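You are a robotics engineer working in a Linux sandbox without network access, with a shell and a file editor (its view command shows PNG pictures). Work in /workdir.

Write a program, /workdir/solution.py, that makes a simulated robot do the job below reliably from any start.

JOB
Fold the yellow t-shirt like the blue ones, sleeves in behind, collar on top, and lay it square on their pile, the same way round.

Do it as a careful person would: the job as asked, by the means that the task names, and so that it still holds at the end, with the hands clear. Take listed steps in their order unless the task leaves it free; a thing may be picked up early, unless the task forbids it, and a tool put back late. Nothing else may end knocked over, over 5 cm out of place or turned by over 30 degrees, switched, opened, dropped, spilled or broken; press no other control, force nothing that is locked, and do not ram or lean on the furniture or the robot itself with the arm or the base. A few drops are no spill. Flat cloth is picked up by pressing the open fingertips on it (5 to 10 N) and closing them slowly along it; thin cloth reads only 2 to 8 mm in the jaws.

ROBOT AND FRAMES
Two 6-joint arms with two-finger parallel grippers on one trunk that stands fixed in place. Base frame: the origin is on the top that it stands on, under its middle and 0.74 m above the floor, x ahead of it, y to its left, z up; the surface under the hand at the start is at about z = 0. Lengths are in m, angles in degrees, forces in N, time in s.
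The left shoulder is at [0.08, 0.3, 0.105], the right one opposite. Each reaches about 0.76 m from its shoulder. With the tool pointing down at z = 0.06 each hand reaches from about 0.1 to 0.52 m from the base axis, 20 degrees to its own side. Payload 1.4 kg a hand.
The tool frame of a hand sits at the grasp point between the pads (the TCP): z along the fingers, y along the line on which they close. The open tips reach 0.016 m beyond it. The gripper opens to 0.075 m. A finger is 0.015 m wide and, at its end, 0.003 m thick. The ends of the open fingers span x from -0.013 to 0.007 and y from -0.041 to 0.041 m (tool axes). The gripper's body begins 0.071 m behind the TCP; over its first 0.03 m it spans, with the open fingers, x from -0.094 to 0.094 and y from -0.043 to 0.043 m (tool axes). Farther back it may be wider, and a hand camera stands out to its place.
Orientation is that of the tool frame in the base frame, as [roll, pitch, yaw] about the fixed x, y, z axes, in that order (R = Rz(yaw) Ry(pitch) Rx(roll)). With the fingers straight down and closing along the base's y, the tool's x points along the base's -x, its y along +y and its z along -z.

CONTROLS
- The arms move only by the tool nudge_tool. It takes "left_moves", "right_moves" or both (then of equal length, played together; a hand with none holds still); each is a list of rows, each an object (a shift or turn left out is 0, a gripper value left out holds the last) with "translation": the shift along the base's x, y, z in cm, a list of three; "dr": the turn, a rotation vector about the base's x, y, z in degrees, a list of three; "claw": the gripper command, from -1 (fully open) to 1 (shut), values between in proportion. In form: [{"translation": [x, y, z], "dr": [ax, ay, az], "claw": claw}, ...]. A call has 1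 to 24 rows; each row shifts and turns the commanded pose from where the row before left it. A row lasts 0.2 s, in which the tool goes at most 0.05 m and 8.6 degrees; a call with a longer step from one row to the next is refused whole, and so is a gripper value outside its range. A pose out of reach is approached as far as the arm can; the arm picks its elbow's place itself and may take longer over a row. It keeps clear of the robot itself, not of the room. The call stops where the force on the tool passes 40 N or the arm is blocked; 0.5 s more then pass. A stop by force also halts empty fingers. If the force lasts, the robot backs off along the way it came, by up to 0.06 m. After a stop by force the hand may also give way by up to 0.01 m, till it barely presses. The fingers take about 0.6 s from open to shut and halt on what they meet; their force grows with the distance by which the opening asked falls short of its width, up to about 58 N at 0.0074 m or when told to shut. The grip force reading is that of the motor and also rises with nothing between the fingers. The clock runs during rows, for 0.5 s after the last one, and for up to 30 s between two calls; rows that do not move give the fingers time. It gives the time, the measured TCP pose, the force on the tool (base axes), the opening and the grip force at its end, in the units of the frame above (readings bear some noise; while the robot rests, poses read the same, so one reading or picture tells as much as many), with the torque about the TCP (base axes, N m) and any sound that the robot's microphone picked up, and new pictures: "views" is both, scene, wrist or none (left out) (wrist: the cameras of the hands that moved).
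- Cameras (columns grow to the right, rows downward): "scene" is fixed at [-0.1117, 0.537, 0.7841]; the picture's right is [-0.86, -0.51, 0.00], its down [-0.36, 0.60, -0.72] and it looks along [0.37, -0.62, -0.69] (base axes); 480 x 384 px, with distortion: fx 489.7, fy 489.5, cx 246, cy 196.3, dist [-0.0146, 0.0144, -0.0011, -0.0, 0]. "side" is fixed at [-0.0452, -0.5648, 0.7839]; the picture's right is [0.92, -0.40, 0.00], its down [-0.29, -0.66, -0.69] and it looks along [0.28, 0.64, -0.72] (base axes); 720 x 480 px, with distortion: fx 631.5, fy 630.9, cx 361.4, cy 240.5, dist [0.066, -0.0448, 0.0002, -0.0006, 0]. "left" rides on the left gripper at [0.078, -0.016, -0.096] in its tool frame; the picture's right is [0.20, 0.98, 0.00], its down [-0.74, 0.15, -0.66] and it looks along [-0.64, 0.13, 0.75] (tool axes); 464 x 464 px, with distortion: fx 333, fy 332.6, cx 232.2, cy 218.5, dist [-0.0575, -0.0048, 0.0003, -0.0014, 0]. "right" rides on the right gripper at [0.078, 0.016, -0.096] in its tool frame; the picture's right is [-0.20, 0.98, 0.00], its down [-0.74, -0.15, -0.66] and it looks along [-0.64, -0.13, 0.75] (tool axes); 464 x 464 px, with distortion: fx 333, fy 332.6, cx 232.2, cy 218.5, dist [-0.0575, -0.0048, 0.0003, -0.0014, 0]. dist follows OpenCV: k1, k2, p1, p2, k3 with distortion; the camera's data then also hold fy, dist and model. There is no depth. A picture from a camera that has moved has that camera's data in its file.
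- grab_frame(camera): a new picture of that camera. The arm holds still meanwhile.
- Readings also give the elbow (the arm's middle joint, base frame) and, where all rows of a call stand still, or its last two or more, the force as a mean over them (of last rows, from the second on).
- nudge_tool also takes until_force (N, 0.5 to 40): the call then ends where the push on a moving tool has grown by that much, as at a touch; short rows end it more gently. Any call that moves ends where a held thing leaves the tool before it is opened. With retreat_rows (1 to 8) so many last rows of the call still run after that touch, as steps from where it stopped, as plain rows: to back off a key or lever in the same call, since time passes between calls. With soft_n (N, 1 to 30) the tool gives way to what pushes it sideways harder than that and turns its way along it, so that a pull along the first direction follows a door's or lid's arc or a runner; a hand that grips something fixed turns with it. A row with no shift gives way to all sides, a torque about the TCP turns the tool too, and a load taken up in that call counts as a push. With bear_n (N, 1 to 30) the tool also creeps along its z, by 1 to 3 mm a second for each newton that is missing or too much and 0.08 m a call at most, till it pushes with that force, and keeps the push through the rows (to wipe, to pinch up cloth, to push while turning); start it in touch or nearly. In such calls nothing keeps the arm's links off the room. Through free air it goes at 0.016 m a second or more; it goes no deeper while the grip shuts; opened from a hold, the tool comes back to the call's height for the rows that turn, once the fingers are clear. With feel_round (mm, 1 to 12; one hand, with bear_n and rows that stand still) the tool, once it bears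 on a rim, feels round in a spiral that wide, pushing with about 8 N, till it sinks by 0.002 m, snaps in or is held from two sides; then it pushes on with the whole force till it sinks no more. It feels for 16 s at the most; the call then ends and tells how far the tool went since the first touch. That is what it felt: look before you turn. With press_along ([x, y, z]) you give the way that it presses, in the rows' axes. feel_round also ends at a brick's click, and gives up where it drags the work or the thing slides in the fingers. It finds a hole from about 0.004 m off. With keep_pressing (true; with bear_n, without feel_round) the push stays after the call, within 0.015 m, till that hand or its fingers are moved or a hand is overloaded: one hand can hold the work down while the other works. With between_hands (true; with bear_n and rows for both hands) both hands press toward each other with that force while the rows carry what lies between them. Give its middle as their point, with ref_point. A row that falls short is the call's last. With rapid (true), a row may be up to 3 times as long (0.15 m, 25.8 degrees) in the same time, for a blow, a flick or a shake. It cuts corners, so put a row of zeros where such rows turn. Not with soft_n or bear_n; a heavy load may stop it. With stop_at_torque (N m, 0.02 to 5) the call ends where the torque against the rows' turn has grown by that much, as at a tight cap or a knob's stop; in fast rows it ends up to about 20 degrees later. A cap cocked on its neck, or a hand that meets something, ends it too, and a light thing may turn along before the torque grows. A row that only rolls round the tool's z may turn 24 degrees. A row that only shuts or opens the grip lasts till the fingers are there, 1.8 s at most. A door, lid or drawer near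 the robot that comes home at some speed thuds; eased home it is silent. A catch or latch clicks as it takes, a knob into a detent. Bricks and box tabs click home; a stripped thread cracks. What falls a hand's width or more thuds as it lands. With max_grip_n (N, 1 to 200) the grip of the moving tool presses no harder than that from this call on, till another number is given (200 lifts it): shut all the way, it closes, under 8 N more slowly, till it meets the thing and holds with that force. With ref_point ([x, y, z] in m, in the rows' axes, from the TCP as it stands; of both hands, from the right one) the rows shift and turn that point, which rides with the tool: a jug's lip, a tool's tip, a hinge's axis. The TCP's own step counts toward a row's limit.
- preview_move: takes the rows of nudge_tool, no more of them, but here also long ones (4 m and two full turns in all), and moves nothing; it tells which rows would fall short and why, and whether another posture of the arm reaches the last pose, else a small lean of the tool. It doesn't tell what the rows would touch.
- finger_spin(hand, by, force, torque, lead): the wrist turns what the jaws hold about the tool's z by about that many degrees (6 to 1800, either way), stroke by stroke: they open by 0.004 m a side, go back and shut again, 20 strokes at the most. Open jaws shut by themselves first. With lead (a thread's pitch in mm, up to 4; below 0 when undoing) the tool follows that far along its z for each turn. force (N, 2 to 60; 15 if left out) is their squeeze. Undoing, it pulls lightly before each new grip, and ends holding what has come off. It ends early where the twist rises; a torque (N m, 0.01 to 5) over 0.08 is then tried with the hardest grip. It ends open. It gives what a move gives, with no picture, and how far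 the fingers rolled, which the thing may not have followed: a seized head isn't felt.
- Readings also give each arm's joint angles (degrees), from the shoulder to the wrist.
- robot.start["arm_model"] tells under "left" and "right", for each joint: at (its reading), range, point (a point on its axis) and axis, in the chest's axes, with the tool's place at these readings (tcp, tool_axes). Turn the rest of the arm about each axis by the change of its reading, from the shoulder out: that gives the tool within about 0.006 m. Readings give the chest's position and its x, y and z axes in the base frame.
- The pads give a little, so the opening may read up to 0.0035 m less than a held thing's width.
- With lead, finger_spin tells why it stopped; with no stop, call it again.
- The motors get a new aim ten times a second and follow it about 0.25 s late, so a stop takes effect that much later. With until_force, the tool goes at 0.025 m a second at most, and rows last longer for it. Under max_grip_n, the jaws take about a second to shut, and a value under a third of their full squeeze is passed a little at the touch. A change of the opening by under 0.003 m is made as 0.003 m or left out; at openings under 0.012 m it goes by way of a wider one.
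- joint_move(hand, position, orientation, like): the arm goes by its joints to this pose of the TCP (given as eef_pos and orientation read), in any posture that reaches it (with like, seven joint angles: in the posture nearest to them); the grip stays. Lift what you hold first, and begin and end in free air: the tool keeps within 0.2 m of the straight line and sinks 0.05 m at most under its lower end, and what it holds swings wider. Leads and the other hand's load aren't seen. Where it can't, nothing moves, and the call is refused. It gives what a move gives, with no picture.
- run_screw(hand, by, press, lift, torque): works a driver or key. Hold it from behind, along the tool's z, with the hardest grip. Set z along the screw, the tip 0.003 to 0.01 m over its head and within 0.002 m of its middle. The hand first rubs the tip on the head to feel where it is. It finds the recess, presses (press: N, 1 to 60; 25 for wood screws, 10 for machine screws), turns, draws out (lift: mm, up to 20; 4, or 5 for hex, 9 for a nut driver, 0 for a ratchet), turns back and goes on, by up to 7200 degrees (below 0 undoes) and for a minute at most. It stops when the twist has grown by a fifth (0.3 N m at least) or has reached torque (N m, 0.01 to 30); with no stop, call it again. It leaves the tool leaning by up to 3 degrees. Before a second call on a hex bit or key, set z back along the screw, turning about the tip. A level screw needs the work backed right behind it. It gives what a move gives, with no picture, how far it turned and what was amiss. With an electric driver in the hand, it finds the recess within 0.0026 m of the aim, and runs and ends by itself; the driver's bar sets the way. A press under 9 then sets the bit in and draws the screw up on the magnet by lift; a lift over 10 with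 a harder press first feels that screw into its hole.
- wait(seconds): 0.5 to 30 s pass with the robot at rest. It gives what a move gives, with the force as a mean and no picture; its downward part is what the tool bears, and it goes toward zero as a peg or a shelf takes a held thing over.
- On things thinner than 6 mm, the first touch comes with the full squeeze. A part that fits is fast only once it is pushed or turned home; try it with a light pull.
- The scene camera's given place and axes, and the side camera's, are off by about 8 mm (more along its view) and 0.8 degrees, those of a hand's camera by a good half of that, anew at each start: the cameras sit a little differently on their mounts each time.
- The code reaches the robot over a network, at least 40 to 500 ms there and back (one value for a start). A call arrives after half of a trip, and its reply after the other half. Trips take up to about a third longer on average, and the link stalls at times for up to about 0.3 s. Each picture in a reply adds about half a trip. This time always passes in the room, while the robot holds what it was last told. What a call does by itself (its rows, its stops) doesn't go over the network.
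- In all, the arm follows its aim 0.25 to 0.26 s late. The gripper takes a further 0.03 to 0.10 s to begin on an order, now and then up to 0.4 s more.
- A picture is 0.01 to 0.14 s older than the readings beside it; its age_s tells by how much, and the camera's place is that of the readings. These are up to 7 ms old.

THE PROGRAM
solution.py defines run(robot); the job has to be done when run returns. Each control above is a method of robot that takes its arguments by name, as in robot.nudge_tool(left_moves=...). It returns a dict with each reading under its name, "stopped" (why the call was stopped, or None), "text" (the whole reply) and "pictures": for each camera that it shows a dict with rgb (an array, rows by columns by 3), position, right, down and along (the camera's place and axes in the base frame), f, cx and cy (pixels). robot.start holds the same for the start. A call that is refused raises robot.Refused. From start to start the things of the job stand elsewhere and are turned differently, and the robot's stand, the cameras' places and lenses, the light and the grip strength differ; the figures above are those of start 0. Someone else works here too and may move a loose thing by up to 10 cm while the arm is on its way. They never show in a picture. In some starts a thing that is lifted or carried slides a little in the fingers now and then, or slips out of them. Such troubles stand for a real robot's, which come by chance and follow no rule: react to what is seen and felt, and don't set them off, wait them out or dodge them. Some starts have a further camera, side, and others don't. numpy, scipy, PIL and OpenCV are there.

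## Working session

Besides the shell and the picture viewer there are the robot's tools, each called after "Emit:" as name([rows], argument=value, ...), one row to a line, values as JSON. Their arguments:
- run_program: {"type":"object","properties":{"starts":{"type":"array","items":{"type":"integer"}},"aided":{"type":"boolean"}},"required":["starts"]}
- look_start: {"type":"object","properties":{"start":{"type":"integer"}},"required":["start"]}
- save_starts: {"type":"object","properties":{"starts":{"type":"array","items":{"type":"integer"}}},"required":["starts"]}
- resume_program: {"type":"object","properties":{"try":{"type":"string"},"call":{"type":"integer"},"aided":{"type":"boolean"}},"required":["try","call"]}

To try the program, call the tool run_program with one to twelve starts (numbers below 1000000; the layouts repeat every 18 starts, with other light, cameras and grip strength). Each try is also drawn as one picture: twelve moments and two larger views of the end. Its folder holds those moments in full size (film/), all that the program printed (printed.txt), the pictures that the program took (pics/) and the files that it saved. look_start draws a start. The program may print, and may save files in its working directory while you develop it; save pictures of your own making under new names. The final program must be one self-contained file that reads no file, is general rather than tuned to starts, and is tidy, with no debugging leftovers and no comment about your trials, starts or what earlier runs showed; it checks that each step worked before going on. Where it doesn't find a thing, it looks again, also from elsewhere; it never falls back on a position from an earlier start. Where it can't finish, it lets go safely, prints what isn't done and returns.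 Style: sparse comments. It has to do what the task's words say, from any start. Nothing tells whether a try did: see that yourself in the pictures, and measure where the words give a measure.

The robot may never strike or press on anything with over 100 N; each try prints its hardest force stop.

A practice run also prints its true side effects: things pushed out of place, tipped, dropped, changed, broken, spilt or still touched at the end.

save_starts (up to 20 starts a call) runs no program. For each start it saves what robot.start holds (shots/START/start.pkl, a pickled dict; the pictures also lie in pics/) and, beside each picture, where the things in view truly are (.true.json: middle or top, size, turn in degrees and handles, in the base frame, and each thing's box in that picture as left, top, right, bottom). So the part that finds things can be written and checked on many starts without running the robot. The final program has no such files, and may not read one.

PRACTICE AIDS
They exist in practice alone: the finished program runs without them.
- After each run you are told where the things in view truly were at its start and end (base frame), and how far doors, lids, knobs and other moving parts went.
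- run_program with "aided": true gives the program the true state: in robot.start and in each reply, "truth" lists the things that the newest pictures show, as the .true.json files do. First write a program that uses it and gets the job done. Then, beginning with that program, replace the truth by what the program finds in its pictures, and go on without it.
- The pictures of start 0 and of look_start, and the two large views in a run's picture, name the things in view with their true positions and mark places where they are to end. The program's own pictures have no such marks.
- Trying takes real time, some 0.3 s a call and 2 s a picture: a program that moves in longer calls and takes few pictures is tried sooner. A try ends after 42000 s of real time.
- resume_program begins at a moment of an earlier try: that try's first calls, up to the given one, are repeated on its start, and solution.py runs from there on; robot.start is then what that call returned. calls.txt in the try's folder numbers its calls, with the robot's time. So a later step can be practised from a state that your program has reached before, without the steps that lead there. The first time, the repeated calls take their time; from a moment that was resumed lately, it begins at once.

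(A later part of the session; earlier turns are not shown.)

```bash
cd /workdir; cat src/d_rig.py src/f_room.py
```

```text
# The robot. Postures are kept as true joint angles; the calibrated errors are taken off when commanding.

OPEN, READY, SHUT = -1., -.2, 1.
BITE = .025
# Ways of letting go: the fingers' lean, their opening, and how far they then move out and up.
SWEEP, WITHDRAW = (0, READY, .04, .002), (.55, .25, .035, .02)


class Grasp:
    """A pinch at the cloth's edge, with one finger outside it and one on it. Given a level, it presses no deeper."""

    def __init__(self, edge, inward, level=None, creep=.005):
        self.edge, self.inward, self.level, self.slack = edge, inward, level, 0.
        self.opened, self.pinched, self.held = (edge + t * inward for t in (.009, .009 + creep, BITE))


def rows_between(Q):
    """Shifts and turns of both hands from each posture to the next."""
    poses = [forward(h, Q[:, 6 * i:6 * i + 6]) for i, h in enumerate(HANDS)]
    return (np.array([np.diff(p, axis=0) for p, _, _ in poses]),
            np.array([Rot.from_matrix(R[1:] @ R[:-1].transpose(0, 2, 1)).as_rotvec(degrees=True) for _, R, _ in poses]))


def moves(Q, claws):
    return {h + '_moves': [dict(translation=(100 * d).tolist(), dr=w.tolist(), claw=float(np.clip(c, -1, 1)))
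                           for d, w, c in zip(*rows)] for h, *rows in zip(HANDS, *rows_between(Q), np.transpose(claws))}


class Rig:
    def __init__(self, robot):
        self.robot, self.reply = robot, robot.start
        self.errors = {h: np.zeros(15) for h in HANDS}
        self.claws = np.full(2, OPEN)
        self.pile, self.marks, self.adrift, self.margin = None, None, False, MARGIN
        self.sync()
        self.lookouts = [self.overhead_postures(h) for h in HANDS]

    def offsets(self):
        return np.concatenate([JOINT_DOUBT * self.errors[h][:6] for h in HANDS])

    def readings(self):
        return np.concatenate([np.delete(self.reply[h + '_joint angles'], 2) for h in HANDS])

    def sync(self):
        self.commanded = self.readings()

    def posture(self):
        return self.commanded + self.offsets()

    def shift(self, h):
        return .004 * self.errors[h][6:9]

    def ground(self, p, spread=0.):
        """Height of what lies within `spread` of the places p, with a soft edge."""
        if self.pile is None:
            return 0 * p[..., 0]
        return Pile.HEIGHT * np.clip((spread - self.pile.outside(p)) / (.003 + .6 * spread) + .5, 0, 1)

    def skim(self, p):
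        """The place p, raised where open fingers would brush the pile."""
        return at(p, max(p[2], (Pile.HEIGHT + .018) * np.clip((.06 - self.pile.outside(p)) / .012, 0, 1)))

    def hazard(self, edge, inward):
        """From 0 to 1 as the fingers of a pinch come near the pile's side or near other things."""
        room = np.array([self.pile.outside(edge + t * inward) for t in (-.014, .01, .031)])
        astride = np.minimum(hinge(.036 - room.min(0)), hinge(room.max(0) + .028)) / .012
        return np.maximum(astride.clip(0, 1), lookup(self.clutter, edge))

    def play(self, steps, views='none'):
        """Runs steps of (posture, claws, metres a row, least rows). False if the robot stopped on the way."""
        Q, claws = [self.commanded], [self.claws]
        for goal, grip, pace, count in steps:
            while True:
                part = np.linspace(Q[-1], goal - self.offsets(), count + 1)
                shifts, turns = rows_between(part)
                if dist(shifts, 0).max() <= pace and dist(turns, 0).max() <= 8.5:
                    break
                count += 1
            Q += list(part[1:])
            claws += list(np.linspace(claws[-1], claws[-1] if grip is None else grip, count + 1)[1:])
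        for first in range(0, len(Q) - 1, 24):
            last = min(first + 24, len(Q) - 1)
            self.reply = self.robot.nudge_tool(views=views if last == len(Q) - 1 else 'none',
                                               **moves(np.array(Q[first:last + 1]), claws[first + 1:last + 1]))
            self.commanded, self.claws = Q[last], claws[last]
            if self.reply['stopped'] or 'out of reach' in self.reply['text']:
                return self.falter()
        return True

    def falter(self):
        self.margin, self.adrift = min(self.margin + .003, .021), True
        self.sync()
        return False

    def on_course(self):
        """False if something holds a hand off its aim."""
        log('COURSE', dist(*tips(np.array([self.readings(), self.commanded]))[..., :2]))
        return dist(*tips(np.array([self.readings(), self.commanded]))[..., :2]).max() < .02 or self.falter()

    def route(self, goal, claws=None):
        return [(q, claws, .049, 1) for q in transit(self, self.posture(), goal)]

    def pose_for_pictures(self, goal):
        return self.play(self.route(goal, [OPEN, OPEN]) + [(goal, None, .01, 2)], views='wrist')

    def let_go(self):
        """Opens both hands and lifts them clear."""
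        self.play([(self.posture(), [OPEN, OPEN], .02, 1)])
        for wider in (.008, .016, .03):
            q = self.posture()
            keys = {h: np.array([key(at(p, max(p[2], .12)))]) for h, p in zip(HANDS, tips(q))}
            if self.play([(refine(self, q[None], keys, (q, None), wider=wider)[0][0], None, .025, 1)]):
                break

    def reset(self):
        """After a stop the commanded pose is in doubt, so it is set anew."""
        for i, h in enumerate(HANDS):
            q = self.commanded[6 * i:6 * i + 6]
            p, R, _ = forward(h, q)
            try:
                self.reply = self.robot.joint_move(hand=h, position=p.tolist(), like=np.insert(q, 2, 0).tolist(),
                                                   orientation=Rot.from_matrix(R).as_euler('xyz', True).tolist())
            except self.robot.Refused:
                continue
        self.adrift = False

    def stops(self, h, grasp, path, release):
        """Place, jaw direction, kind of key and lean of one hand, from above its pinch to above its release."""
        z = press = grasp.level
        if z is None:
            z = self.ground(grasp.held)
            press = z - np.clip(.05 * dist(grasp.edge, foot(h)[:2]), .01, .02)
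        a, b, (lean, _, out, up) = grasp.opened, grasp.pinched, release
        *way, (last, inward) = [(self.skim(p), jaws) for p, jaws in path]
        away = self.skim(last - at(out * inward, -up))
        pinch = [(at(a, z + .09), LOOSE), (at(a, z + .028), PINCH), (at(a, press + .004), PINCH), (at(b, press), PINCH),
                 (at(b, z + .022), LOOSE)]
        parting = [(last, RELEASE), (last - at(.004 * inward), RELEASE), (away, LOOSE), (away + .09 * UP, LOOSE)]
        stops = ([(p, grasp.inward, kind) for p, kind in pinch] + [(*stop, HOLD) for stop in way]
                 + [(p, inward, kind) for p, kind in parting])
        return [(*stop, at(lean * inward) * (i > len(stops) - 6)) for i, stop in enumerate(stops)]

    def plan(self, grasps, path, release):
        """Postures for pinching the cloth, taking it along the path and letting go. None if the arms can't."""
        if any(g.level is None and self.hazard(g.edge, g.inward) >= 1 for g in grasps.values()):
            return None
        stops = {h: self.stops(h, g, [stop[h] for stop in path], release) for h, g in grasps.items()}
        places = np.array([[stop[0] - self.shift(h) for stop in stops[h]] for h in stops])
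        close = len(grasps) == 2 and dist(*places[:, 3]) < .18
        towards, weights = close * unit(places[::-1] - places), SIDE_BY_SIDE if close else APART
        places[:, 5:] -= .004 * towards[:, 5:]
        keys = {h: [key(p, jaws, weights[kind], lean + .3 * d - UP)
                    for (_, jaws, kind, lean), p, d in zip(stops[h], places[i], towards[i])] for i, h in enumerate(stops)}
        Q, keys, cost = solve(self, keys, np.arange(5, 4 + len(path)), close)
        edges = hems(Q, keys).reshape(-1, 2, 3)
        self.wrung = dist(edges[4:-3], edges[3])
        keys = np.array([keys[h] for h in grasps])
        p, R = map(np.array, zip(*(forward(h, q)[:2] for h, q in zip(HANDS, np.split(Q, 2, 1)) if h in grasps)))
        got, wanted, twist = aimed(p, R, keys), keys[..., :3], angle(R[..., 1]) - angle(keys[..., 3:5])
        twist = abs(wrap(twist - twist[:, 3:4]))
        miss, strain = dist(got, wanted).max(0), abs(dist(got[0], got[-1]) - dist(wanted[0], wanted[-1]))[5:-2]
        faults = (miss[[2, 3, -4]].max() / .007, miss.max() / .04, strain.max() / (.012 if close else .025),
                  abs(R[:, 3, 2, 1]).max() / .13, leaning(R[:, 3]).max() / .63, abs(np.diff(Q, axis=0)).max() / 60,
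                  1.1 - 100 * clearance(self, between(Q)), twist.max() / 2, close * twist[:, -4].max() / .8)
        log('plan', {h: (g.edge, np.degrees(angle(g.inward)).round().item()) for h, g in grasps.items()}, 'cost %.0f' % cost, 'faults', np.round(faults, 2), 'at', miss.argmax(), 'OK' if max(faults) < 1 else 'NO')
        return Q if max(faults) < 1 else None

    def handle(self, hands, Q, release, pace, turn_back):
        """Carries out a plan. Gives the hands that kept their hold to the end, or None if a pinch caught nothing."""
        ready, shut, opened = ([c if h in hands else OPEN for h in HANDS] for c in (READY, SHUT, release[1]))
        pinched = (self.play(self.route(Q[0], ready) + [(Q[1], None, .04, 1)]) and self.on_course()
                   and self.play([(Q[2], None, .015, 1), (Q[3], shut, .01, 5), (Q[3] + .05 * (Q[4] - Q[3]), None, .01, 2),
                                  (Q[4], None, .02, 1)]))
        if not pinched or self.holding(hands) != hands:
            log('MISSED')
            self.let_go()
            return None
        way = [(q, None, pace, 1) for q in Q[5:-4]] + [(Q[-4], None, .02, 2)]
        parting = [(Q[-3], opened, .01, 3), (Q[-2], None, .014, 1), (Q[-1], None, .04, 1)]
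        if self.play(way):
            self.margin = MARGIN
            if not self.play(parting):
                self.let_go()
            return hands
        log('LOST')
        kept = self.holding(hands)
        done = dist(tips(Q[5:-3]), tips(self.posture())).sum(-1).argmin()
        self.claws = np.where([h in kept for h in HANDS], SHUT, OPEN)
        back = [(q, None, pace, 1) for q in Q[done + 4:3:-1]]
        if not self.play(back if turn_back else way[done + 1:] + parting) or turn_back:
            self.let_go()
        return kept if kept != hands else ()

    def holding(self, hands):
        return tuple(h for h in hands if .0008 < self.reply[h + '_opening'] < .02)

    def view(self, name):
        if name not in self.reply['pictures']:
            self.reply = self.robot.grab_frame(camera=name)
        view = View(name, self.reply)
        view.eye, view.axes = view.corrected(np.zeros(6), self.errors[name])
        if self.marks:
            register(view, self.marks, self.errors[name])
        return view

    def overhead_postures(self, h):
        """Postures in which the hand's camera looks down from high up, with that camera's place and axes."""
        Q = np.array([(a, b, c, 80, d, e) for a, (b, c), d, e in product(
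            range(-50, 61, 10), ((-38, 86), (-26, 82), (-12, 76), (3, 66), (17, 50)), range(42, 139, 8),
            (-108, -75, 75, 108))])
        view = View(h, self.robot.start)
        p0, R0, _ = forward(h, view.joints)
        p, R, joints = forward(h, Q)
        eyes, axes = p + R @ ((view.eye - p0) @ R0), view.axes @ R0 @ R.transpose(0, 2, 1)
        parts = balls(h, p, R, joints)
        good = (eyes[:, 2] > .42) & (axes[:, 2, 2] < -.8) & (gaps_to_body(parts).min(-1) > .03)
        return Q[good], eyes[good], axes[good], parts[good], view

    def best_lookout(self, points, earlier):
        """The pair of overhead postures that adds most to what has been seen of the points."""
        ranked, now = [], self.posture().reshape(2, 6)
        counts = sum(lookup(v.overhead()[1], points) for v in earlier) + np.zeros(len(points))
        for (Q, eyes, axes, parts, view), q in zip(self.lookouts, now):
            d = at(points) - eyes[:, None]
            X = d @ axes.transpose(0, 2, 1)
            uv = (X[..., :2] / X[..., 2:].clip(.05) * view.lens[0] + view.lens[2:]).astype(int).clip(0, 463)
            free = np.pad(cv2.erode(view.open, np.ones((21, 21), np.uint8))[10:-10, 10:-10], 10)
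            shown = free[uv[..., 1], uv[..., 0]] * (-unit(d)[..., 2])
            effort = abs(Q - q).max(-1) / 5000 + sum(hinge(.1 - dist(eyes, v.eye)) for v in earlier)
            top = np.argsort(effort - (shown / (1 + counts)).mean(-1))[:90]
            ranked.append((Q[top], shown[top], parts[top], effort[top]))
        (Qa, a, parts_a, effort_a), (Qb, b, parts_b, effort_b) = ranked
        worth = (1 - np.exp(-1.5 * (counts + a[:, None] + b))).mean(-1) - effort_a[:, None] - effort_b
        worth -= gaps_between(parts_a[:, None], parts_b).min(-1) < .05
        i, j = np.unravel_index(worth.argmax(), worth.shape)
        return np.r_[Qa[i], Qb[j]]

    def look(self, region, earlier=()):
        """Two pictures from above that show as much as they can of the region."""
        stride = max(1, int(np.sqrt(region.sum() / 500)))
        points = GRID[::stride, ::stride][region[::stride, ::stride]]
        for _ in range(3):
            if self.pose_for_pictures(self.best_lookout(points, earlier)):
                break
        views = [self.view(h) for h in HANDS]
        if self.adrift:
            self.reset()
        return views

    def survey(self):
        """Calibrates the arms and cameras, and finds the table and the pile."""
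        views = [View(name, self.robot.start) for name in self.robot.start['pictures']]
        region = (dist(GRID, (.25, 0)) < .45) & (GRID[..., 0] > .06) & (GRID[..., 0] < .62)
        above = self.look(region)
        above += self.look(region, above)
        for y, jaws in ((.17, (1, .3)), (.2, (-.7, 1))):
            keys = {h: [key((.27, y * s, .2), (jaws[0], jaws[1] * s), lean=(0, .35 * s, -1))] for h, s in SIDE.items()}
            self.pose_for_pictures(solve(self, keys)[0][0])
            views += [self.view(h) for h in HANDS]
        self.errors = calibrate(views + above)
        self.marks = [np.concatenate(part) for part in zip(*map(landmarks, above))]
        self.table = table_top(views + above)
        self.clutter = morph(clutter(views + above), cv2.MORPH_DILATE, .03)
        for tries in range(4):
            pile = Pile(above, self.table)
            log('PILE score %.2f shown %.2f' % (pile.score, pile.shown), pile.middle, pile.way)
            if pile.score > .38 - .05 * tries and pile.shown > .95 - .08 * tries:
                self.pile = pile
                return above
            above += self.look(morph(pile.mask, cv2.MORPH_DILATE, .12) if pile.mask.any() else self.table, above)
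        raise Unfinished('the pile of blue t-shirts was not found')


# Choosing where on the table to work.

FOLD, STRIP, LAP, HOLDS = .084, .37, .017, .28
PACKET = np.array([.172, .189])
# Half the strip's width at the hem and at the collar, for the side folded first and for the other one.
CREASES = (.087, .084), (.086, .08)
SITES = np.stack(np.meshgrid(np.arange(.14, .58, .015), np.arange(-.39, .4, .015), indexing='ij'), -1)


def lay_frames():
    """Every way to lay a held edge down: its middle, its direction from right to left, and the way the cloth trails."""
    x, y, a, s = (g.ravel() for g in np.meshgrid(np.arange(.06, .6, .02), np.arange(-.44, .45, .02),
                                                 np.radians(np.arange(-30, 211, 10)), (1, -1)))
    return Frame(np.c_[x, y], heading(a), s[:, None] * across(heading(a)))


def best_frames(frames, cost, within):
    """The cheapest frames, each clearly apart from those before it."""
    limit, cost = cost.min() + within, cost.copy()
    for _ in range(5):
        i = cost.argmin()
        if cost[i] < limit:
            yield i
        cost[dist(frames.origin, frames.origin[i]) + .25 * dist(frames.v, frames.v[i]) < .08] = np.inf


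def lattice(width, first, last):
    return list(product(np.linspace(-.5, .5, 5) * width, np.linspace(first, last, 7)))


def swing(start, end):
    """How far the line from the right hand to the left one turns without the arms crossing."""
    return wrap(angle(end) - np.pi / 2) - wrap(angle(start) - np.pi / 2)


def laying_turns(grasps, frame):
    """How far the hands swing round each other in a lay, and for each the jaws' last direction and their turn."""
    two = len(grasps) == 2
    turn = swing(grasps['left'].held - grasps['right'].held, frame.u) if two else 0
    jaws = {h: unit(frame.direction((-.7 * SIDE[h] * two, 1))) for h in grasps}
    return turn, jaws, {h: turn + wrap(angle(jaws[h]) - angle(g.inward) - turn, np.pi) for h, g in grasps.items()}


def laying_cost(frames, grasps, span, length):
    turn, jaws, twists = laying_turns(grasps, frames)
    ends = {h: frames((SIDE[h] * span / 2, 0)) for h in grasps}
    starts = {h: p + (length + .02) * frames.v for h, p in ends.items()}
    cost = sum(holding_cost(tuple(grasps), [ends[h] - t * jaws[h] for h in grasps], jaws.values()) for t in (0, .04)) / 2
    for h, g in grasps.items():
        r = dist(starts[h], foot(h)[:2])
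        cost += (hinge(r - .58) / .03) ** 2 + (hinge(.24 - r) / .03) ** 2 + (hinge(.07 - starts[h][:, 0]) / .03) ** 2
        cost += .3 * wrist_turn(h, g.held, g.inward, ends[h], twists[h])
    hanging = np.array([frames((t * span, length + .02)) for t in np.linspace(-.6, .6, 7)])
    cost += (hinge(.045 - np.minimum(dist(hanging, 0) - POLE[0, 3], gap_to_bases(at(hanging)) + .02).min(0)) / .008) ** 2
    return cost + (crossing_cost(*starts.values()) + .3 * turn ** 2 if len(grasps) == 2 else 0)


def centred(place, v):
    return upright(place - CENTRE[1] * v, v)


def side_edge(shirt, s):
    """The frame on the middle of a side that has been folded in, looking inward."""
    return upright(shirt((s * FOLD, .18)), -s * shirt.u)


class Slide:
    """Drawing the t-shirt along the table by a side that has been folded in."""
    WAYS = list(product((.04, .08, .12, .16), (-.5, 0, .5), (-2, 0, 2)))

    def __init__(self, shirt, s, drag, aside, turn):
        self.s, self.shift, self.turn = s, drag * shirt.direction((s, aside)), drag * turn
        self.goal = centred(shirt(CENTRE) + self.shift, rotated(shirt.v, self.turn))
        self.effort = 18 + drag * (80 + 60 * abs(aside) + 20 * abs(turn))


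class Halving:
    """Folding a strip's collar over onto its hem, after towing the strip along the table by one of its ends."""
    SHIFTS = .035 * np.arange(-7, 6)

    def __init__(self, strip, length, shift):
        self.shift, self.line = shift, length / 2 + LAP
        self.towed = strip if shift < 0 else upright(strip((0, length)), -strip.v)
        self.collar = upright(strip((0, length + shift)), -strip.v)
        self.packet = upright(self.collar((0, self.line + .013)), -strip.v)


class Room:
    """How well each place suits the folding, given the table, what lies on it and the arms' reach."""

    def __init__(self, rig):
        self.pile, self.hazard = rig.pile, rig.hazard
        self.unfit = blur(600 * hinge(.01 - depth_in(rig.table)) + 25 * rig.ground(GRID, .015) / Pile.HEIGHT
                          + 40 * (TO_STAND < 0) + 150 * rig.clutter, 4)
        berth = self.pile.berth(PACKET[1])
        landing = np.array([at(berth((0, .2)), .235), at(berth((0, .015)), .06)])
        self.carries = {s: carrying_table(landing, s * berth.v) for s in (1, -1)}
        self.least = min(table.min() for table in self.carries.values())
        log('LANDING', np.round([table.min() for table in self.carries.values()]))
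        ways = heading(np.arange(24) * np.pi / 12)[:, None, None] + 0 * SITES
        sites, self.ahead = centred(SITES, ways), {}
        for side in (0, 1, -1):
            cost = self.next_cost(sites, side)
            self.ahead[side] = {s: (cost + self.side_holding_cost(sites, s)).clip(0, 400) for s in (1, -1) if s != side}
        cost = np.minimum(*self.folding_costs(sites))
        cost = ndimage.gaussian_filter(cost.clip(0, cost.min() + 120), (.45, .8, .8), mode=('wrap', 'nearest', 'nearest'))
        self.sites, self.costs = (part[cost < cost.min() + 70] for part in (sites, cost))

    def avoid(self, shirt):
        self.costs += 20 * (dist(self.sites(CENTRE), shirt(CENTRE)) + .2 * dist(self.sites.v, shirt.v) < .06)

    def floor(self, frame, points):
        return np.mean([lookup(self.unfit, frame(p)) for p in points], 0)

    def crowding(self, p, room):
        return np.clip((room - self.pile.outside(p)) / .001, 0, 40)

    def unevenness(self, shirt):
        return sum(weight * self.floor(shirt, points) for weight, points in (
            (1, along(OUTLINE, .08)), (1, OUTLINE[[0, 3, -1, -4]]), (3, lattice(.24, .02, .35))))

    def folding_costs(self, shirt):
        """How hard it is to fold a t-shirt that lies in this frame and to bring it to the pile, for either side first."""
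        return [self.unevenness(shirt) + self.side_cost(shirt, s) + self.rest_cost(shirt, -s) for s in (1, -1)]

    def side_cost(self, shirt, s):
        ends = [POINTS[name, s][0] - (s * .012, 0) for name in ('hem', 'cuff')]
        places, folded = [shirt(p) for p in ends], [shirt((2 * s * FOLD - u, v)) for u, v in ends]
        cost = sum(np.minimum(self.crowding(p, .06), 15 + hinge(self.pile.outside(p) + .035) / .001)
                   + 25 * self.hazard(p + .012 * s * shirt.u, -s * shirt.u) ** 2 for p in places)
        cost = cost + .8 * self.floor(shirt, lattice(.2, -.03, .4))
        return cost + easiest((places, [shirt.u] * 2), (folded, [shirt.u] * 2))

    def next_cost(self, shirt, side):
        """Cost of folding in the second side (for 0: of folding in half) without a slide, and of all that follows."""
        if side:
            return self.side_cost(shirt, side) + self.rest_cost(shirt, 0)
        cost = np.min([self.halving_cost(Halving(shirt, STRIP, shift)) for shift in Halving.SHIFTS], 0)
        return cost + .5 * self.floor(shirt, lattice(.2, -.03, .4))

    def rest_cost(self, shirt, side):
        return np.min([self.next_cost(shirt, side)] + [cost for cost, _ in self.slides(shirt, side)], 0)

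    def slides(self, shirt, side):
        """The slides that may come before the next fold, each with the cost of it and of all that follows."""
        for s, table in self.ahead[side].items():
            holding = self.side_holding_cost(shirt, s)
            for how in (Slide(shirt, s, *way) for way in Slide.WAYS):
                yield holding + how.effort + tabled(table, SITES, how.goal(CENTRE), how.goal.v), how

    def side_holding_cost(self, shirt, s):
        places = [side_edge(shirt, s)((u, .01)) for u in (-HOLDS / 2, HOLDS / 2)]
        return easiest((places, [shirt.u] * 2)) + sum(self.crowding(p, .06) + 30 * self.hazard(p, -s * shirt.u) ** 2 for p in places)

    def pair_crowding(self, end, v):
        return sum(self.crowding(end((u, v)), .045 if v else .055) for u in (-.07, .07))

    def pair_costs(self, end, *stations):
        """Costs of holding an end at places along the strip, with the left hand on the left and on the right."""
        return [sum(self.pair_crowding(end, v) + weight * pair_cost(end((0, v + .012)), s * end.v) for v, weight in stations)
                for s in (1, -1)]

    def towing_costs(self, how):
        return self.pair_costs(how.towed, (0, 1), (-abs(how.shift), .3))

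    def doubling_costs(self, how):
        return self.pair_costs(how.collar, (0, 1), (how.line, .1), (2 * how.line - .025, .4))

    def carrying_costs(self, packet):
        return [self.pair_crowding(packet, 0) + tabled(table, PAIR_PLACES, packet((0, .012)), s * packet.v) - self.least
                for s, table in self.carries.items()]

    def halving_cost(self, how):
        cost = np.minimum(*self.doubling_costs(how)) + np.minimum(*self.carrying_costs(how.packet))
        if how.shift:
            cost = cost + 10 + 10 * (how.shift > 0) + 20 * abs(how.shift) + np.minimum(*self.towing_costs(how))
        return cost + 3 * self.floor(how.packet, lattice(.2, 0, .2))
```

```bash
cd /workdir; cat src/b_plan.py
```

```text
# Motion planning. A move is a list of key poses for both hands, solved together in joint space.

PARKED = np.array([-25, -35, 100, 60, 90, 0.])
MARGIN = .011
# Weights on the fingertips' place, on the jaws' being level, on their direction and on the fingers' lean;
# then the mark of a pinch, and the weight on not wringing the cloth that is held.
LOOSE, HOLD, RELEASE, PINCH = range(4)
APART = np.array([(200, 2, 2, 1, 0, 0), (200, 2, 2, 1, 0, 0), (1e3, 15, 4, 2, 0, 0), (1e3, 50, 4, 2, 1, 0)])
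SIDE_BY_SIDE = np.array([(300, 2, 3, 2, 0, 0), (300, 1, 1, 1.5, 0, 8), (1e3, 1, 3, 3, 0, 8), (1e3, 50, 20, 3, 1, 0)])
PAIR = .126


def key(tip=None, jaws=None, weights=APART[LOOSE], lean=-UP, floor=-1., give=1e3):
    """Fingertip place, closing direction and finger direction wanted of a hand, with their weights."""
    weights = weights * (tip is not None) * (1, 1, jaws is not None, 1, 1, 1)
    return np.r_[UP if tip is None else tip, (1, 0) if jaws is None else unit(jaws), unit(lean), weights, floor, 1 / give]


def idle():
    return key(floor=.14, give=25)


def hinge(x):
    return np.maximum(x, 0)


def leaning(R):
    return np.arccos(np.clip(-R[..., 2, 2], -1, 1))


def aimed(p, R, k):
    """The fingertips' place; a twisted pinch catches the cloth to one side of it."""
    y, jaws = R[..., :2, 1], k[..., 3:5]
    return p + R @ TIP + at(.014 * (k[..., 12] * dot(y, jaws) * dot(y, across(jaws)))[..., None] * across(jaws))


def aligned(R, k):
    return dot(R[..., :2, 1], k[..., 3:5])


def facing(h, q, keys):
    """The keys, with the sign of the weight on the jaws' direction telling which way round the postures have them."""
    keys = keys.copy()
    keys[:, 10] *= 1 if keys[:, 10] @ aligned(forward(h, q)[1], keys) >= 0 else -1
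    return keys


def aim_errors(q, R, k):
    y = R[..., 1]
    turned = np.stack([k[..., 9] * y[..., 2], k[..., 10] * dot(y[..., :2], across(k[..., 3:5])),
                       k[..., 12] * 30 * hinge(leaning(R) - .42), hinge(50 - q[..., 2]) / 10], -1)
    return np.concatenate([turned, k[..., 11:12] * (R[..., 2] - k[..., 5:8]), hinge(8 - slack(q))], -1)


def arm_errors(h, q, k, ground):
    p, R, joints = forward(h, q)
    tip, bulk, radii = aimed(p, R, k), balls(h, p, R, joints)[..., 4:ARM + 3, :], RADII[4:ARM + 3]
    low, way = ground(bulk[..., :2], radii + .01) + radii + .016 - bulk[..., 2], np.sign(k[..., 10])
    errors = [k[..., 8:9] * (tip - k[..., :3]), aim_errors(q, R, k), 200 * hinge(k[..., 14:15] - tip[..., 2:]),
              (q - PARKED) * k[..., 15:], 300 * hinge(low), 25 * hinge(.4 * abs(way) - way * aligned(R, k))[..., None],
              300 * hinge(.04 - dot(joints[..., 3, :] - foot(h), unit(joints[..., 0, :] - foot(h))))[..., None]]
    return np.concatenate(errors, -1)


def hems(Q, keys):
    """The direction of the held edge of the cloth in each hand's own axes."""
    return np.concatenate([(at(across(keys[h][:Q.shape[-2], None, 3:5])) @ forward(h, q)[1])[..., 0, :]
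                           for h, q in zip(HANDS, np.split(Q, 2, -1))], -1)


def own_gaps(rig, Q):
    """The robot's gaps to itself: the lesser of the true ones and of those that it reckons from its readings."""
    a, b = map(body, HANDS, np.split(np.array([Q, Q - rig.offsets()]), 2, -1))
    a[0] += rig.shift('left')
    b[0] += rig.shift('right')
    soft = [MARGIN + (gaps_to_arm(*pair) - .028) / 4 for pair in ((a, b), (b, a))]
    return np.concatenate([gaps_to_body(a), gaps_to_body(b), gaps_between(a, b), *soft], -1).min(0)


def clearance(rig, Q):
    return min(own_gaps(rig, Q).min(), slack(np.reshape([Q, Q - rig.offsets()], (-1, 6))).min() / 200)


def refine(rig, Q, keys, ends=(None, None), stride=35, wider=0., stations=(0,)):
    """Levenberg-Marquardt on all key poses at once. Q is keys by 12 joint angles; gaps are also kept at stations between."""
    n = len(Q)
    steps = np.diff(np.eye(n + 2), axis=0)[(ends[0] is None):n + 1 - (ends[1] is None)] / stride
    pads = [np.zeros(12) if e is None else e for e in ends]
    blend = np.vstack([((1 - t) * np.eye(n) + t * np.eye(n, k=1))[:n - (t > 0)] for t in stations])
    keys = {h: np.vstack([facing(h, q, keys[h])] + [key()] * (len(blend) - n)) for h, q in zip(HANDS, np.split(Q, 2, 1))}

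    weights = np.maximum(*(k[:n] for k in keys.values()))
    wring = weights[:, 13:14] * (np.eye(n) - weights[:, 12] / max(weights[:, 12].sum(), 1))

    def errors(Q):
        arms = [arm_errors(h, q, keys[h], rig.ground) for h, q in zip(HANDS, np.split(Q, 2, -1))]
        return np.concatenate([*arms, 400 * hinge(rig.margin + wider - own_gaps(rig, Q))], -1)

    def jerks(Q):
        return steps @ np.vstack([pads[0], Q, pads[1]])

    def total(Q):
        return sum((e ** 2).sum() for e in (errors(blend @ Q), jerks(Q), wring @ hems(Q, keys)))

    smooth = np.kron(steps[:, 1:-1].T @ steps[:, 1:-1], np.eye(12))
    coupling, nudges = np.kron(wring.T @ wring, np.ones((12, 12))), np.vstack([np.zeros(12), .02 * np.eye(12)])[:, None]
    cost, damping = total(Q), .01
    for _ in range(25):
        e, w = errors(blend @ Q + nudges), hems(Q + nudges, keys)
        J, K = ((f[1:] - f[0]).transpose(1, 0, 2) / .02 for f in (e, w))
        blocks = np.tensordot(blend[:, :, None] * blend[:, None], J @ J.transpose(0, 2, 1), (0, 0))
        H = smooth + blocks.transpose(0, 2, 1, 3).reshape(12 * n, -1) + coupling * (np.vstack(K) @ np.vstack(K).T)
        slope = (blend.T @ np.einsum('nij,nj->ni', J, e[0]) + np.einsum('nij,nj->ni', K, wring.T @ wring @ w[0])
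                 + steps[:, 1:-1].T @ jerks(Q)).ravel()
        for _ in range(7):
            trial = Q - np.linalg.solve(H + damping * np.eye(12 * n), slope).reshape(n, 12)
            gain = cost - total(trial)
            if gain > 0:
                Q, cost, damping = trial, cost - gain, damping / 4
                break
            damping *= 5
        if gain < .002 * cost and damping < .01 or gain <= 0:
            break
    return Q, cost


def tool_axes(jaws, tilt, lean=0., towards=None):
    """Fingers down and closing along the azimuth `jaws`, tilted about that line, then leant towards a heading."""
    y = at(heading(jaws))
    z = np.sin(tilt)[..., None] * np.cross(y, UP) - np.cos(tilt)[..., None] * UP
    R = np.stack([np.cross(y, z), np.broadcast_to(y, z.shape), z], -1)
    return R if towards is None else Rot.from_rotvec(lean[:, None] * np.cross(towards, UP)).as_matrix() @ R


def guesses(h, keys, twist):
    """Rough joint paths for one hand, one for each way round of the jaws."""
    keys = [np.r_[k[:3], heading(angle(k[3:5]) + twist), k[5:]] for k in keys]
    turn, tilt, lean = np.radians(list(product(range(-90, 91, 30), range(-50, 81, 10), range(0, 81, 16)))).T
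    found = []
    for flip in (0, np.pi):
        path, total = [], 0
        for k in keys:
            if not k[8]:
                path.append(PARKED)
                continue
            out = unit(at(k[:2] - foot(h)[:2]))
            R = tool_axes((angle(k[3:5]) if k[10] else angle(out) + np.pi / 2) + flip + turn, tilt, lean, out)
            q = inverse(h, k[:3] - R @ TIP, R)
            step = abs(q - path[-1]) if path else 35 * turn[:, None]
            cost = (aim_errors(q, R, k) ** 2).sum(-1) + ((step / 35) ** 2 + (hinge(step - 60) / 4) ** 2).sum(-1)
            path.append(q[cost.argmin()])
            total += cost.min()
        found.append((total, np.clip(path, LOW, HIGH)))
    return [path for total, path in found if total < min(f[0] for f in found) + 60]


def solve(rig, keys, fine=(), close=False):
    """Postures for the keys of one hand or both, and those keys, with one more halfway to each that `fine` lists."""
    n = len(next(iter(keys.values())))
    for ks in keys.values():
        for a, b in zip(ks, ks[1:]):
            b[3:5] *= 1 if a[3:5] @ b[3:5] >= 0 else -1
    stride = 15 if close else 30
    starts = [np.hstack(pair) for twist in (0, .5, -.5) for pair in product(
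        *(guesses(h, keys[h], twist) if h in keys else [np.tile(PARKED, (n, 1))] for h in HANDS))]
    keys = {h: np.array(keys.get(h, [idle()] * n)) for h in HANDS}
    found = sorted((refine(rig, Q, keys, stride=stride) for Q in starts), key=lambda f: f[1])[:4]
    if len(fine):
        keys = {h: halved(k, fine) for h, k in keys.items()}
        found = [refine(rig, halved(Q, fine), keys, stride=.7 * stride) for Q, _ in found]
        if tightness(rig, min(found, key=lambda f: f[1])[0]):
            found += [refine(rig, Q, keys, stride=.7 * stride, stations=(0, 1 / 3, 2 / 3)) for Q, _ in found if tightness(rig, Q)]
    Q, cost = min(found, key=lambda f: f[1] + 4e4 * tightness(rig, f[0]))
    return Q, keys, cost


def tightness(rig, Q):
    return hinge(.004 - clearance(rig, between(Q)))


def halved(rows, fine):
    return np.insert(rows, fine, (rows[fine - 1] + rows[fine]) / 2, 0)


def between(Q):
    return np.linspace(Q, Q[np.r_[1:len(Q), -1]], 6, endpoint=False)


def tips(Q):
    poses = [forward(h, Q[..., 6 * i:6 * i + 6]) for i, h in enumerate(HANDS)]
    return np.stack([p + R @ TIP for p, R, _ in poses], -2)


def transit(rig, start, end):
    """A clear joint path between two postures in free air."""
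    n = int(abs(end - start).max() / 14) + 3
    t = np.linspace(0, 1, n + 2)[1:-1, None]
    heights = np.minimum(tips(start)[:, 2], tips(end)[:, 2])
    keys = {h: np.array([key(floor=min(z, .14))] * n) for h, z in zip(HANDS, heights)}
    found = []
    for detours in ((0, 0), (.5, .5), (.8, 0), (0, .8)):
        bulge = np.repeat(detours, 6) * np.sin(np.pi * t)
        Q = (start + (end - start) * t) * (1 - bulge) + np.tile(PARKED, 2) * bulge
        Q, cost = refine(rig, Q, keys, (start, end), 20, .007)
        lack = hinge(min(.007, clearance(rig, np.array([start, end]))) - clearance(rig, between(np.vstack([start, Q, end]))))
        found.append((cost + 4e4 * lack, Q))
        if lack < .001:
            break
    return np.vstack([min(found, key=lambda f: f[0])[1], end])


def reach_table():
    """How awkward a level pinch is, by distance from the arm's foot and by the jaws' angle to that line."""
    r, jaws, tilt = np.meshgrid(np.arange(0, 1, .01), np.radians(np.arange(0, 181, 10)),
                                np.radians(np.arange(-28, 37, 4)), indexing='ij')
    cost = 99.
    for turn, flip in product((0, -.3, .3, -.6, .6), (0, np.pi)):
        R = tool_axes(jaws + turn + flip, tilt)
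        q = inverse('left', at(foot('left')[:2] + r[..., None] * (1, 0)) - R @ TIP, R)
        awkward = (tilt / .65) ** 2 + 4 * turn ** 2 + hinge(8 - slack(q).min(-1)) / 2
        awkward[:26] += (hinge(MARGIN - gaps_to_body(body('left', q[:26])).min(-1)) / .006) ** 2
        cost = np.minimum(cost, awkward.min(-1))
    r = r[..., 0]
    return cost + (hinge(.2 - r) / .06) ** 2 + (hinge(r - .57) / .025) ** 2


REACH = reach_table()


def reach_cost(h, p, jaws=None):
    out = p - foot(h)[:2]
    turn = 90 + 0 * p[..., 0] if jaws is None else np.degrees(angle(jaws) - angle(out)) % 180
    cost = REACH[np.round(dist(out, 0) * 100).astype(int).clip(0, 99), np.round(turn / 10).astype(int)]
    cramped = hinge(.165 - dist(p, 0)) / .018, hinge(.08 - p[..., 0]) / .025, hinge(.065 - gap_to_bases(at(p))) / .01
    return cost + sum(c ** 2 for c in cramped)


def crossing_cost(left, right):
    """Grows as the arms, reaching for these two places, come in each other's way."""
    def gap(p, a, b):
        return dist(p, a + (b - a) * np.clip(dot(p - a, b - a) / (dot(b - a, b - a) + 1e-9), 0, 1)[..., None])

    a, b = foot('left')[:2], foot('right')[:2]
    cost = 50 * ((angle(left - a) < angle(right - a)) & (angle(right - b) > angle(left - b)))
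    for p, arm in ((left, (b, right)), (right, (a, left))):
        apart = gap(p, *arm)
        cost = cost + np.maximum(hinge(np.clip(.75 * dist(left, right), .08, .16) - apart) / .015,
                                 hinge(.126 + .44 * hinge(dist(*arm) - .43) - apart) / .036) ** 2
    return cost


def holding_cost(hands, places, jaws):
    """Cost of holding one or two places with these hands."""
    cost = sum(reach_cost(*part) for part in zip(hands, places, jaws))
    return cost + (crossing_cost(*(places[hands.index(h)] for h in HANDS)) if len(hands) == 2 else 0)


def choices(count):
    return [HANDS, HANDS[::-1]] if count == 2 else [(h,) for h in HANDS]


def easiest(*stations):
    """Least cost of taking the same hands through stations of (places, jaws)."""
    return np.minimum(*(sum(holding_cost(hands, *s) for s in stations) for hands in choices(len(stations[0][0]))))


def wrist_turn(h, start, jaws, end, turn):
    """Cost of the wrist's roll for turning the jaws by an angle on the way between two places."""
    bearings = [angle(p - foot(h)[:2]) for p in (start, end)]
    first, roll = wrap(angle(jaws) - bearings[0] + np.pi / 2, np.pi), turn - wrap(bearings[1] - bearings[0])
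    most = np.min([np.maximum(abs(first + a), abs(first + a + roll)) for a in (-np.pi, 0, np.pi)], 0)
    return (hinge(most - 1.8) / .1) ** 2


# Two hands side by side. The pair faces the way along which the left hand is on the left.

PAIR_PLACES = np.stack(np.meshgrid(np.arange(.08, .63, .02), np.arange(-.44, .45, .02), indexing='ij'), -1)
TWISTS, TILTS, FLIPS = np.radians(list(product(range(-36, 37, 12), (-42, -30, -20, -10, 0, 10, 20, 30, 42), (0, 180)))).T


def grips(way):
    return tool_axes(angle(way) + TWISTS + FLIPS, TILTS)


def closeness(gaps):
    return (hinge(MARGIN - gaps.min(-1)) / .002) ** 2


def pair_postures(middles, way, R, weights):
    """For both hands, how awkward each of the tool axes R is beside each of the middles, and the arm's balls there."""
    k, costs, bodies = key(UP, way, weights), [], []
    for h, s in SIDE.items():
        q = inverse(h, middles[:, None] + at(s * PAIR / 2 * across(way)) - aimed(0, R, k), R)
        cost = (aim_errors(q, R + 0 * q[..., :1, None], k) ** 2).sum(-1) + hinge(36 - q[..., 2]) ** 2
        bodies.append(body(h, q))
        cost[cost < 99] += closeness(gaps_to_body(bodies[-1][cost < 99]))
        costs.append(cost)
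    return costs, bodies


def passing_costs(middles, way):
    """For each grip of the left hand and of the right one, the cost of taking held cloth through these places."""
    edge, total = at(across(way)), 0
    R = np.vstack([Rot.from_rotvec(pitch * edge).as_matrix() @ grips(way) for pitch in np.linspace(-.9, .9, 7)])
    costs, bodies = pair_postures(middles, way, R, SIDE_BY_SIDE[HOLD])
    for left, right, a, b in zip(*costs, *bodies):
        m, n = np.argsort(left)[:300], np.argsort(right)[:300]
        cost = left[m, None] + right[n] + np.array([closeness(gaps_between(one, b[n])) for one in a[m]])
        for chosen in (m, n):
            wring = 130 * dist((edge @ grips(way))[:, None], edge @ R[chosen]) ** 2
            cost = (wring[:, :, None] + cost).min(1).T
        total += cost
    return total + 60 * (TWISTS[:, None] ** 2 + TWISTS ** 2)


def pinching_costs(way, later):
    """How awkward two pinches side by side are at each place, given the later costs of each pair of grips."""
    R, weights = grips(way), SIDE_BY_SIDE[PINCH] * (1, 1, .2, 1, 1, 1)
    a, b = (balls(h, at(s * PAIR / 2 * across(way)) - aimed(0, R, key(UP, way, weights)), R,
                  np.zeros((len(R), 5, 3)))[:, :ARM] for h, s in SIDE.items())
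    m, n = np.nonzero([gaps(one, RADII[:ARM], b, RADII[:ARM]).min(-1) > MARGIN - .002 for one in a])
    ranks, table = np.unique(np.geomspace(1, 3000, 60).astype(int)) - 1, np.full(PAIR_PLACES.shape[:2], 150.)
    for j, row in enumerate(at(PAIR_PLACES)):
        (left, right), (a, b) = pair_postures(row, way, R, weights)
        cost = left[:, m] + right[:, n] + later[m, n] - later[m, n].min()
        live = np.nonzero(cost.min(1) < 150)[0][:, None]
        best = np.argsort(cost[live[:, 0]])[:, ranks]
        table[j, live[:, 0]] = (cost[live, best] + closeness(gaps_between(a[live, m[best]], b[live, n[best]]))).min(-1)
    return table.clip(0, 150)


@lru_cache
def pair_table():
    """Costs of pinching side by side, by the way that the pair faces and by its middle."""
    table = np.full((24, *PAIR_PLACES.shape[:2]), 99.)
    for i in range(10):
        table[i] = pinching_costs(heading(i * np.pi / 12), np.zeros((len(TWISTS),) * 2)).clip(0, 99)
        table[-i] = table[i, :, ::-1]
    return table


def carrying_table(middles, way):
    """The same for pinches whose cloth is then to be taken through these places, facing this way."""
    table, later = np.full((24, *PAIR_PLACES.shape[:2]), 300.), passing_costs(middles, way)
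    for i in range(-9, 10):
        turn = abs(i * np.pi / 12 - angle(way))
        if turn < 3 and later.min() < 150:
            table[i] = pinching_costs(heading(i * np.pi / 12), later) + later.min() + 2 * turn ** 2 + (hinge(turn - 2.1) / .13) ** 2
    return table.clip(0, 300)


def tabled(table, places, p, way):
    """Reads off a table of costs by 24 directions and a grid of places."""
    cell = (p - places[0, 0]) / (places[1, 1] - places[0, 0])
    index = np.array(np.broadcast_arrays(np.degrees(angle(way)) % 360 / 15, cell[..., 0], cell[..., 1]))
    costs = ndimage.map_coordinates(np.vstack([table, table[:1]]), index.reshape(3, -1), order=1, cval=table.max())
    return costs.reshape(index.shape[1:])


def pair_cost(middle, way):
    """Cost of holding side by side, with the left hand on the left as seen along `way`."""
    return tabled(pair_table(), PAIR_PLACES, middle, way)
```

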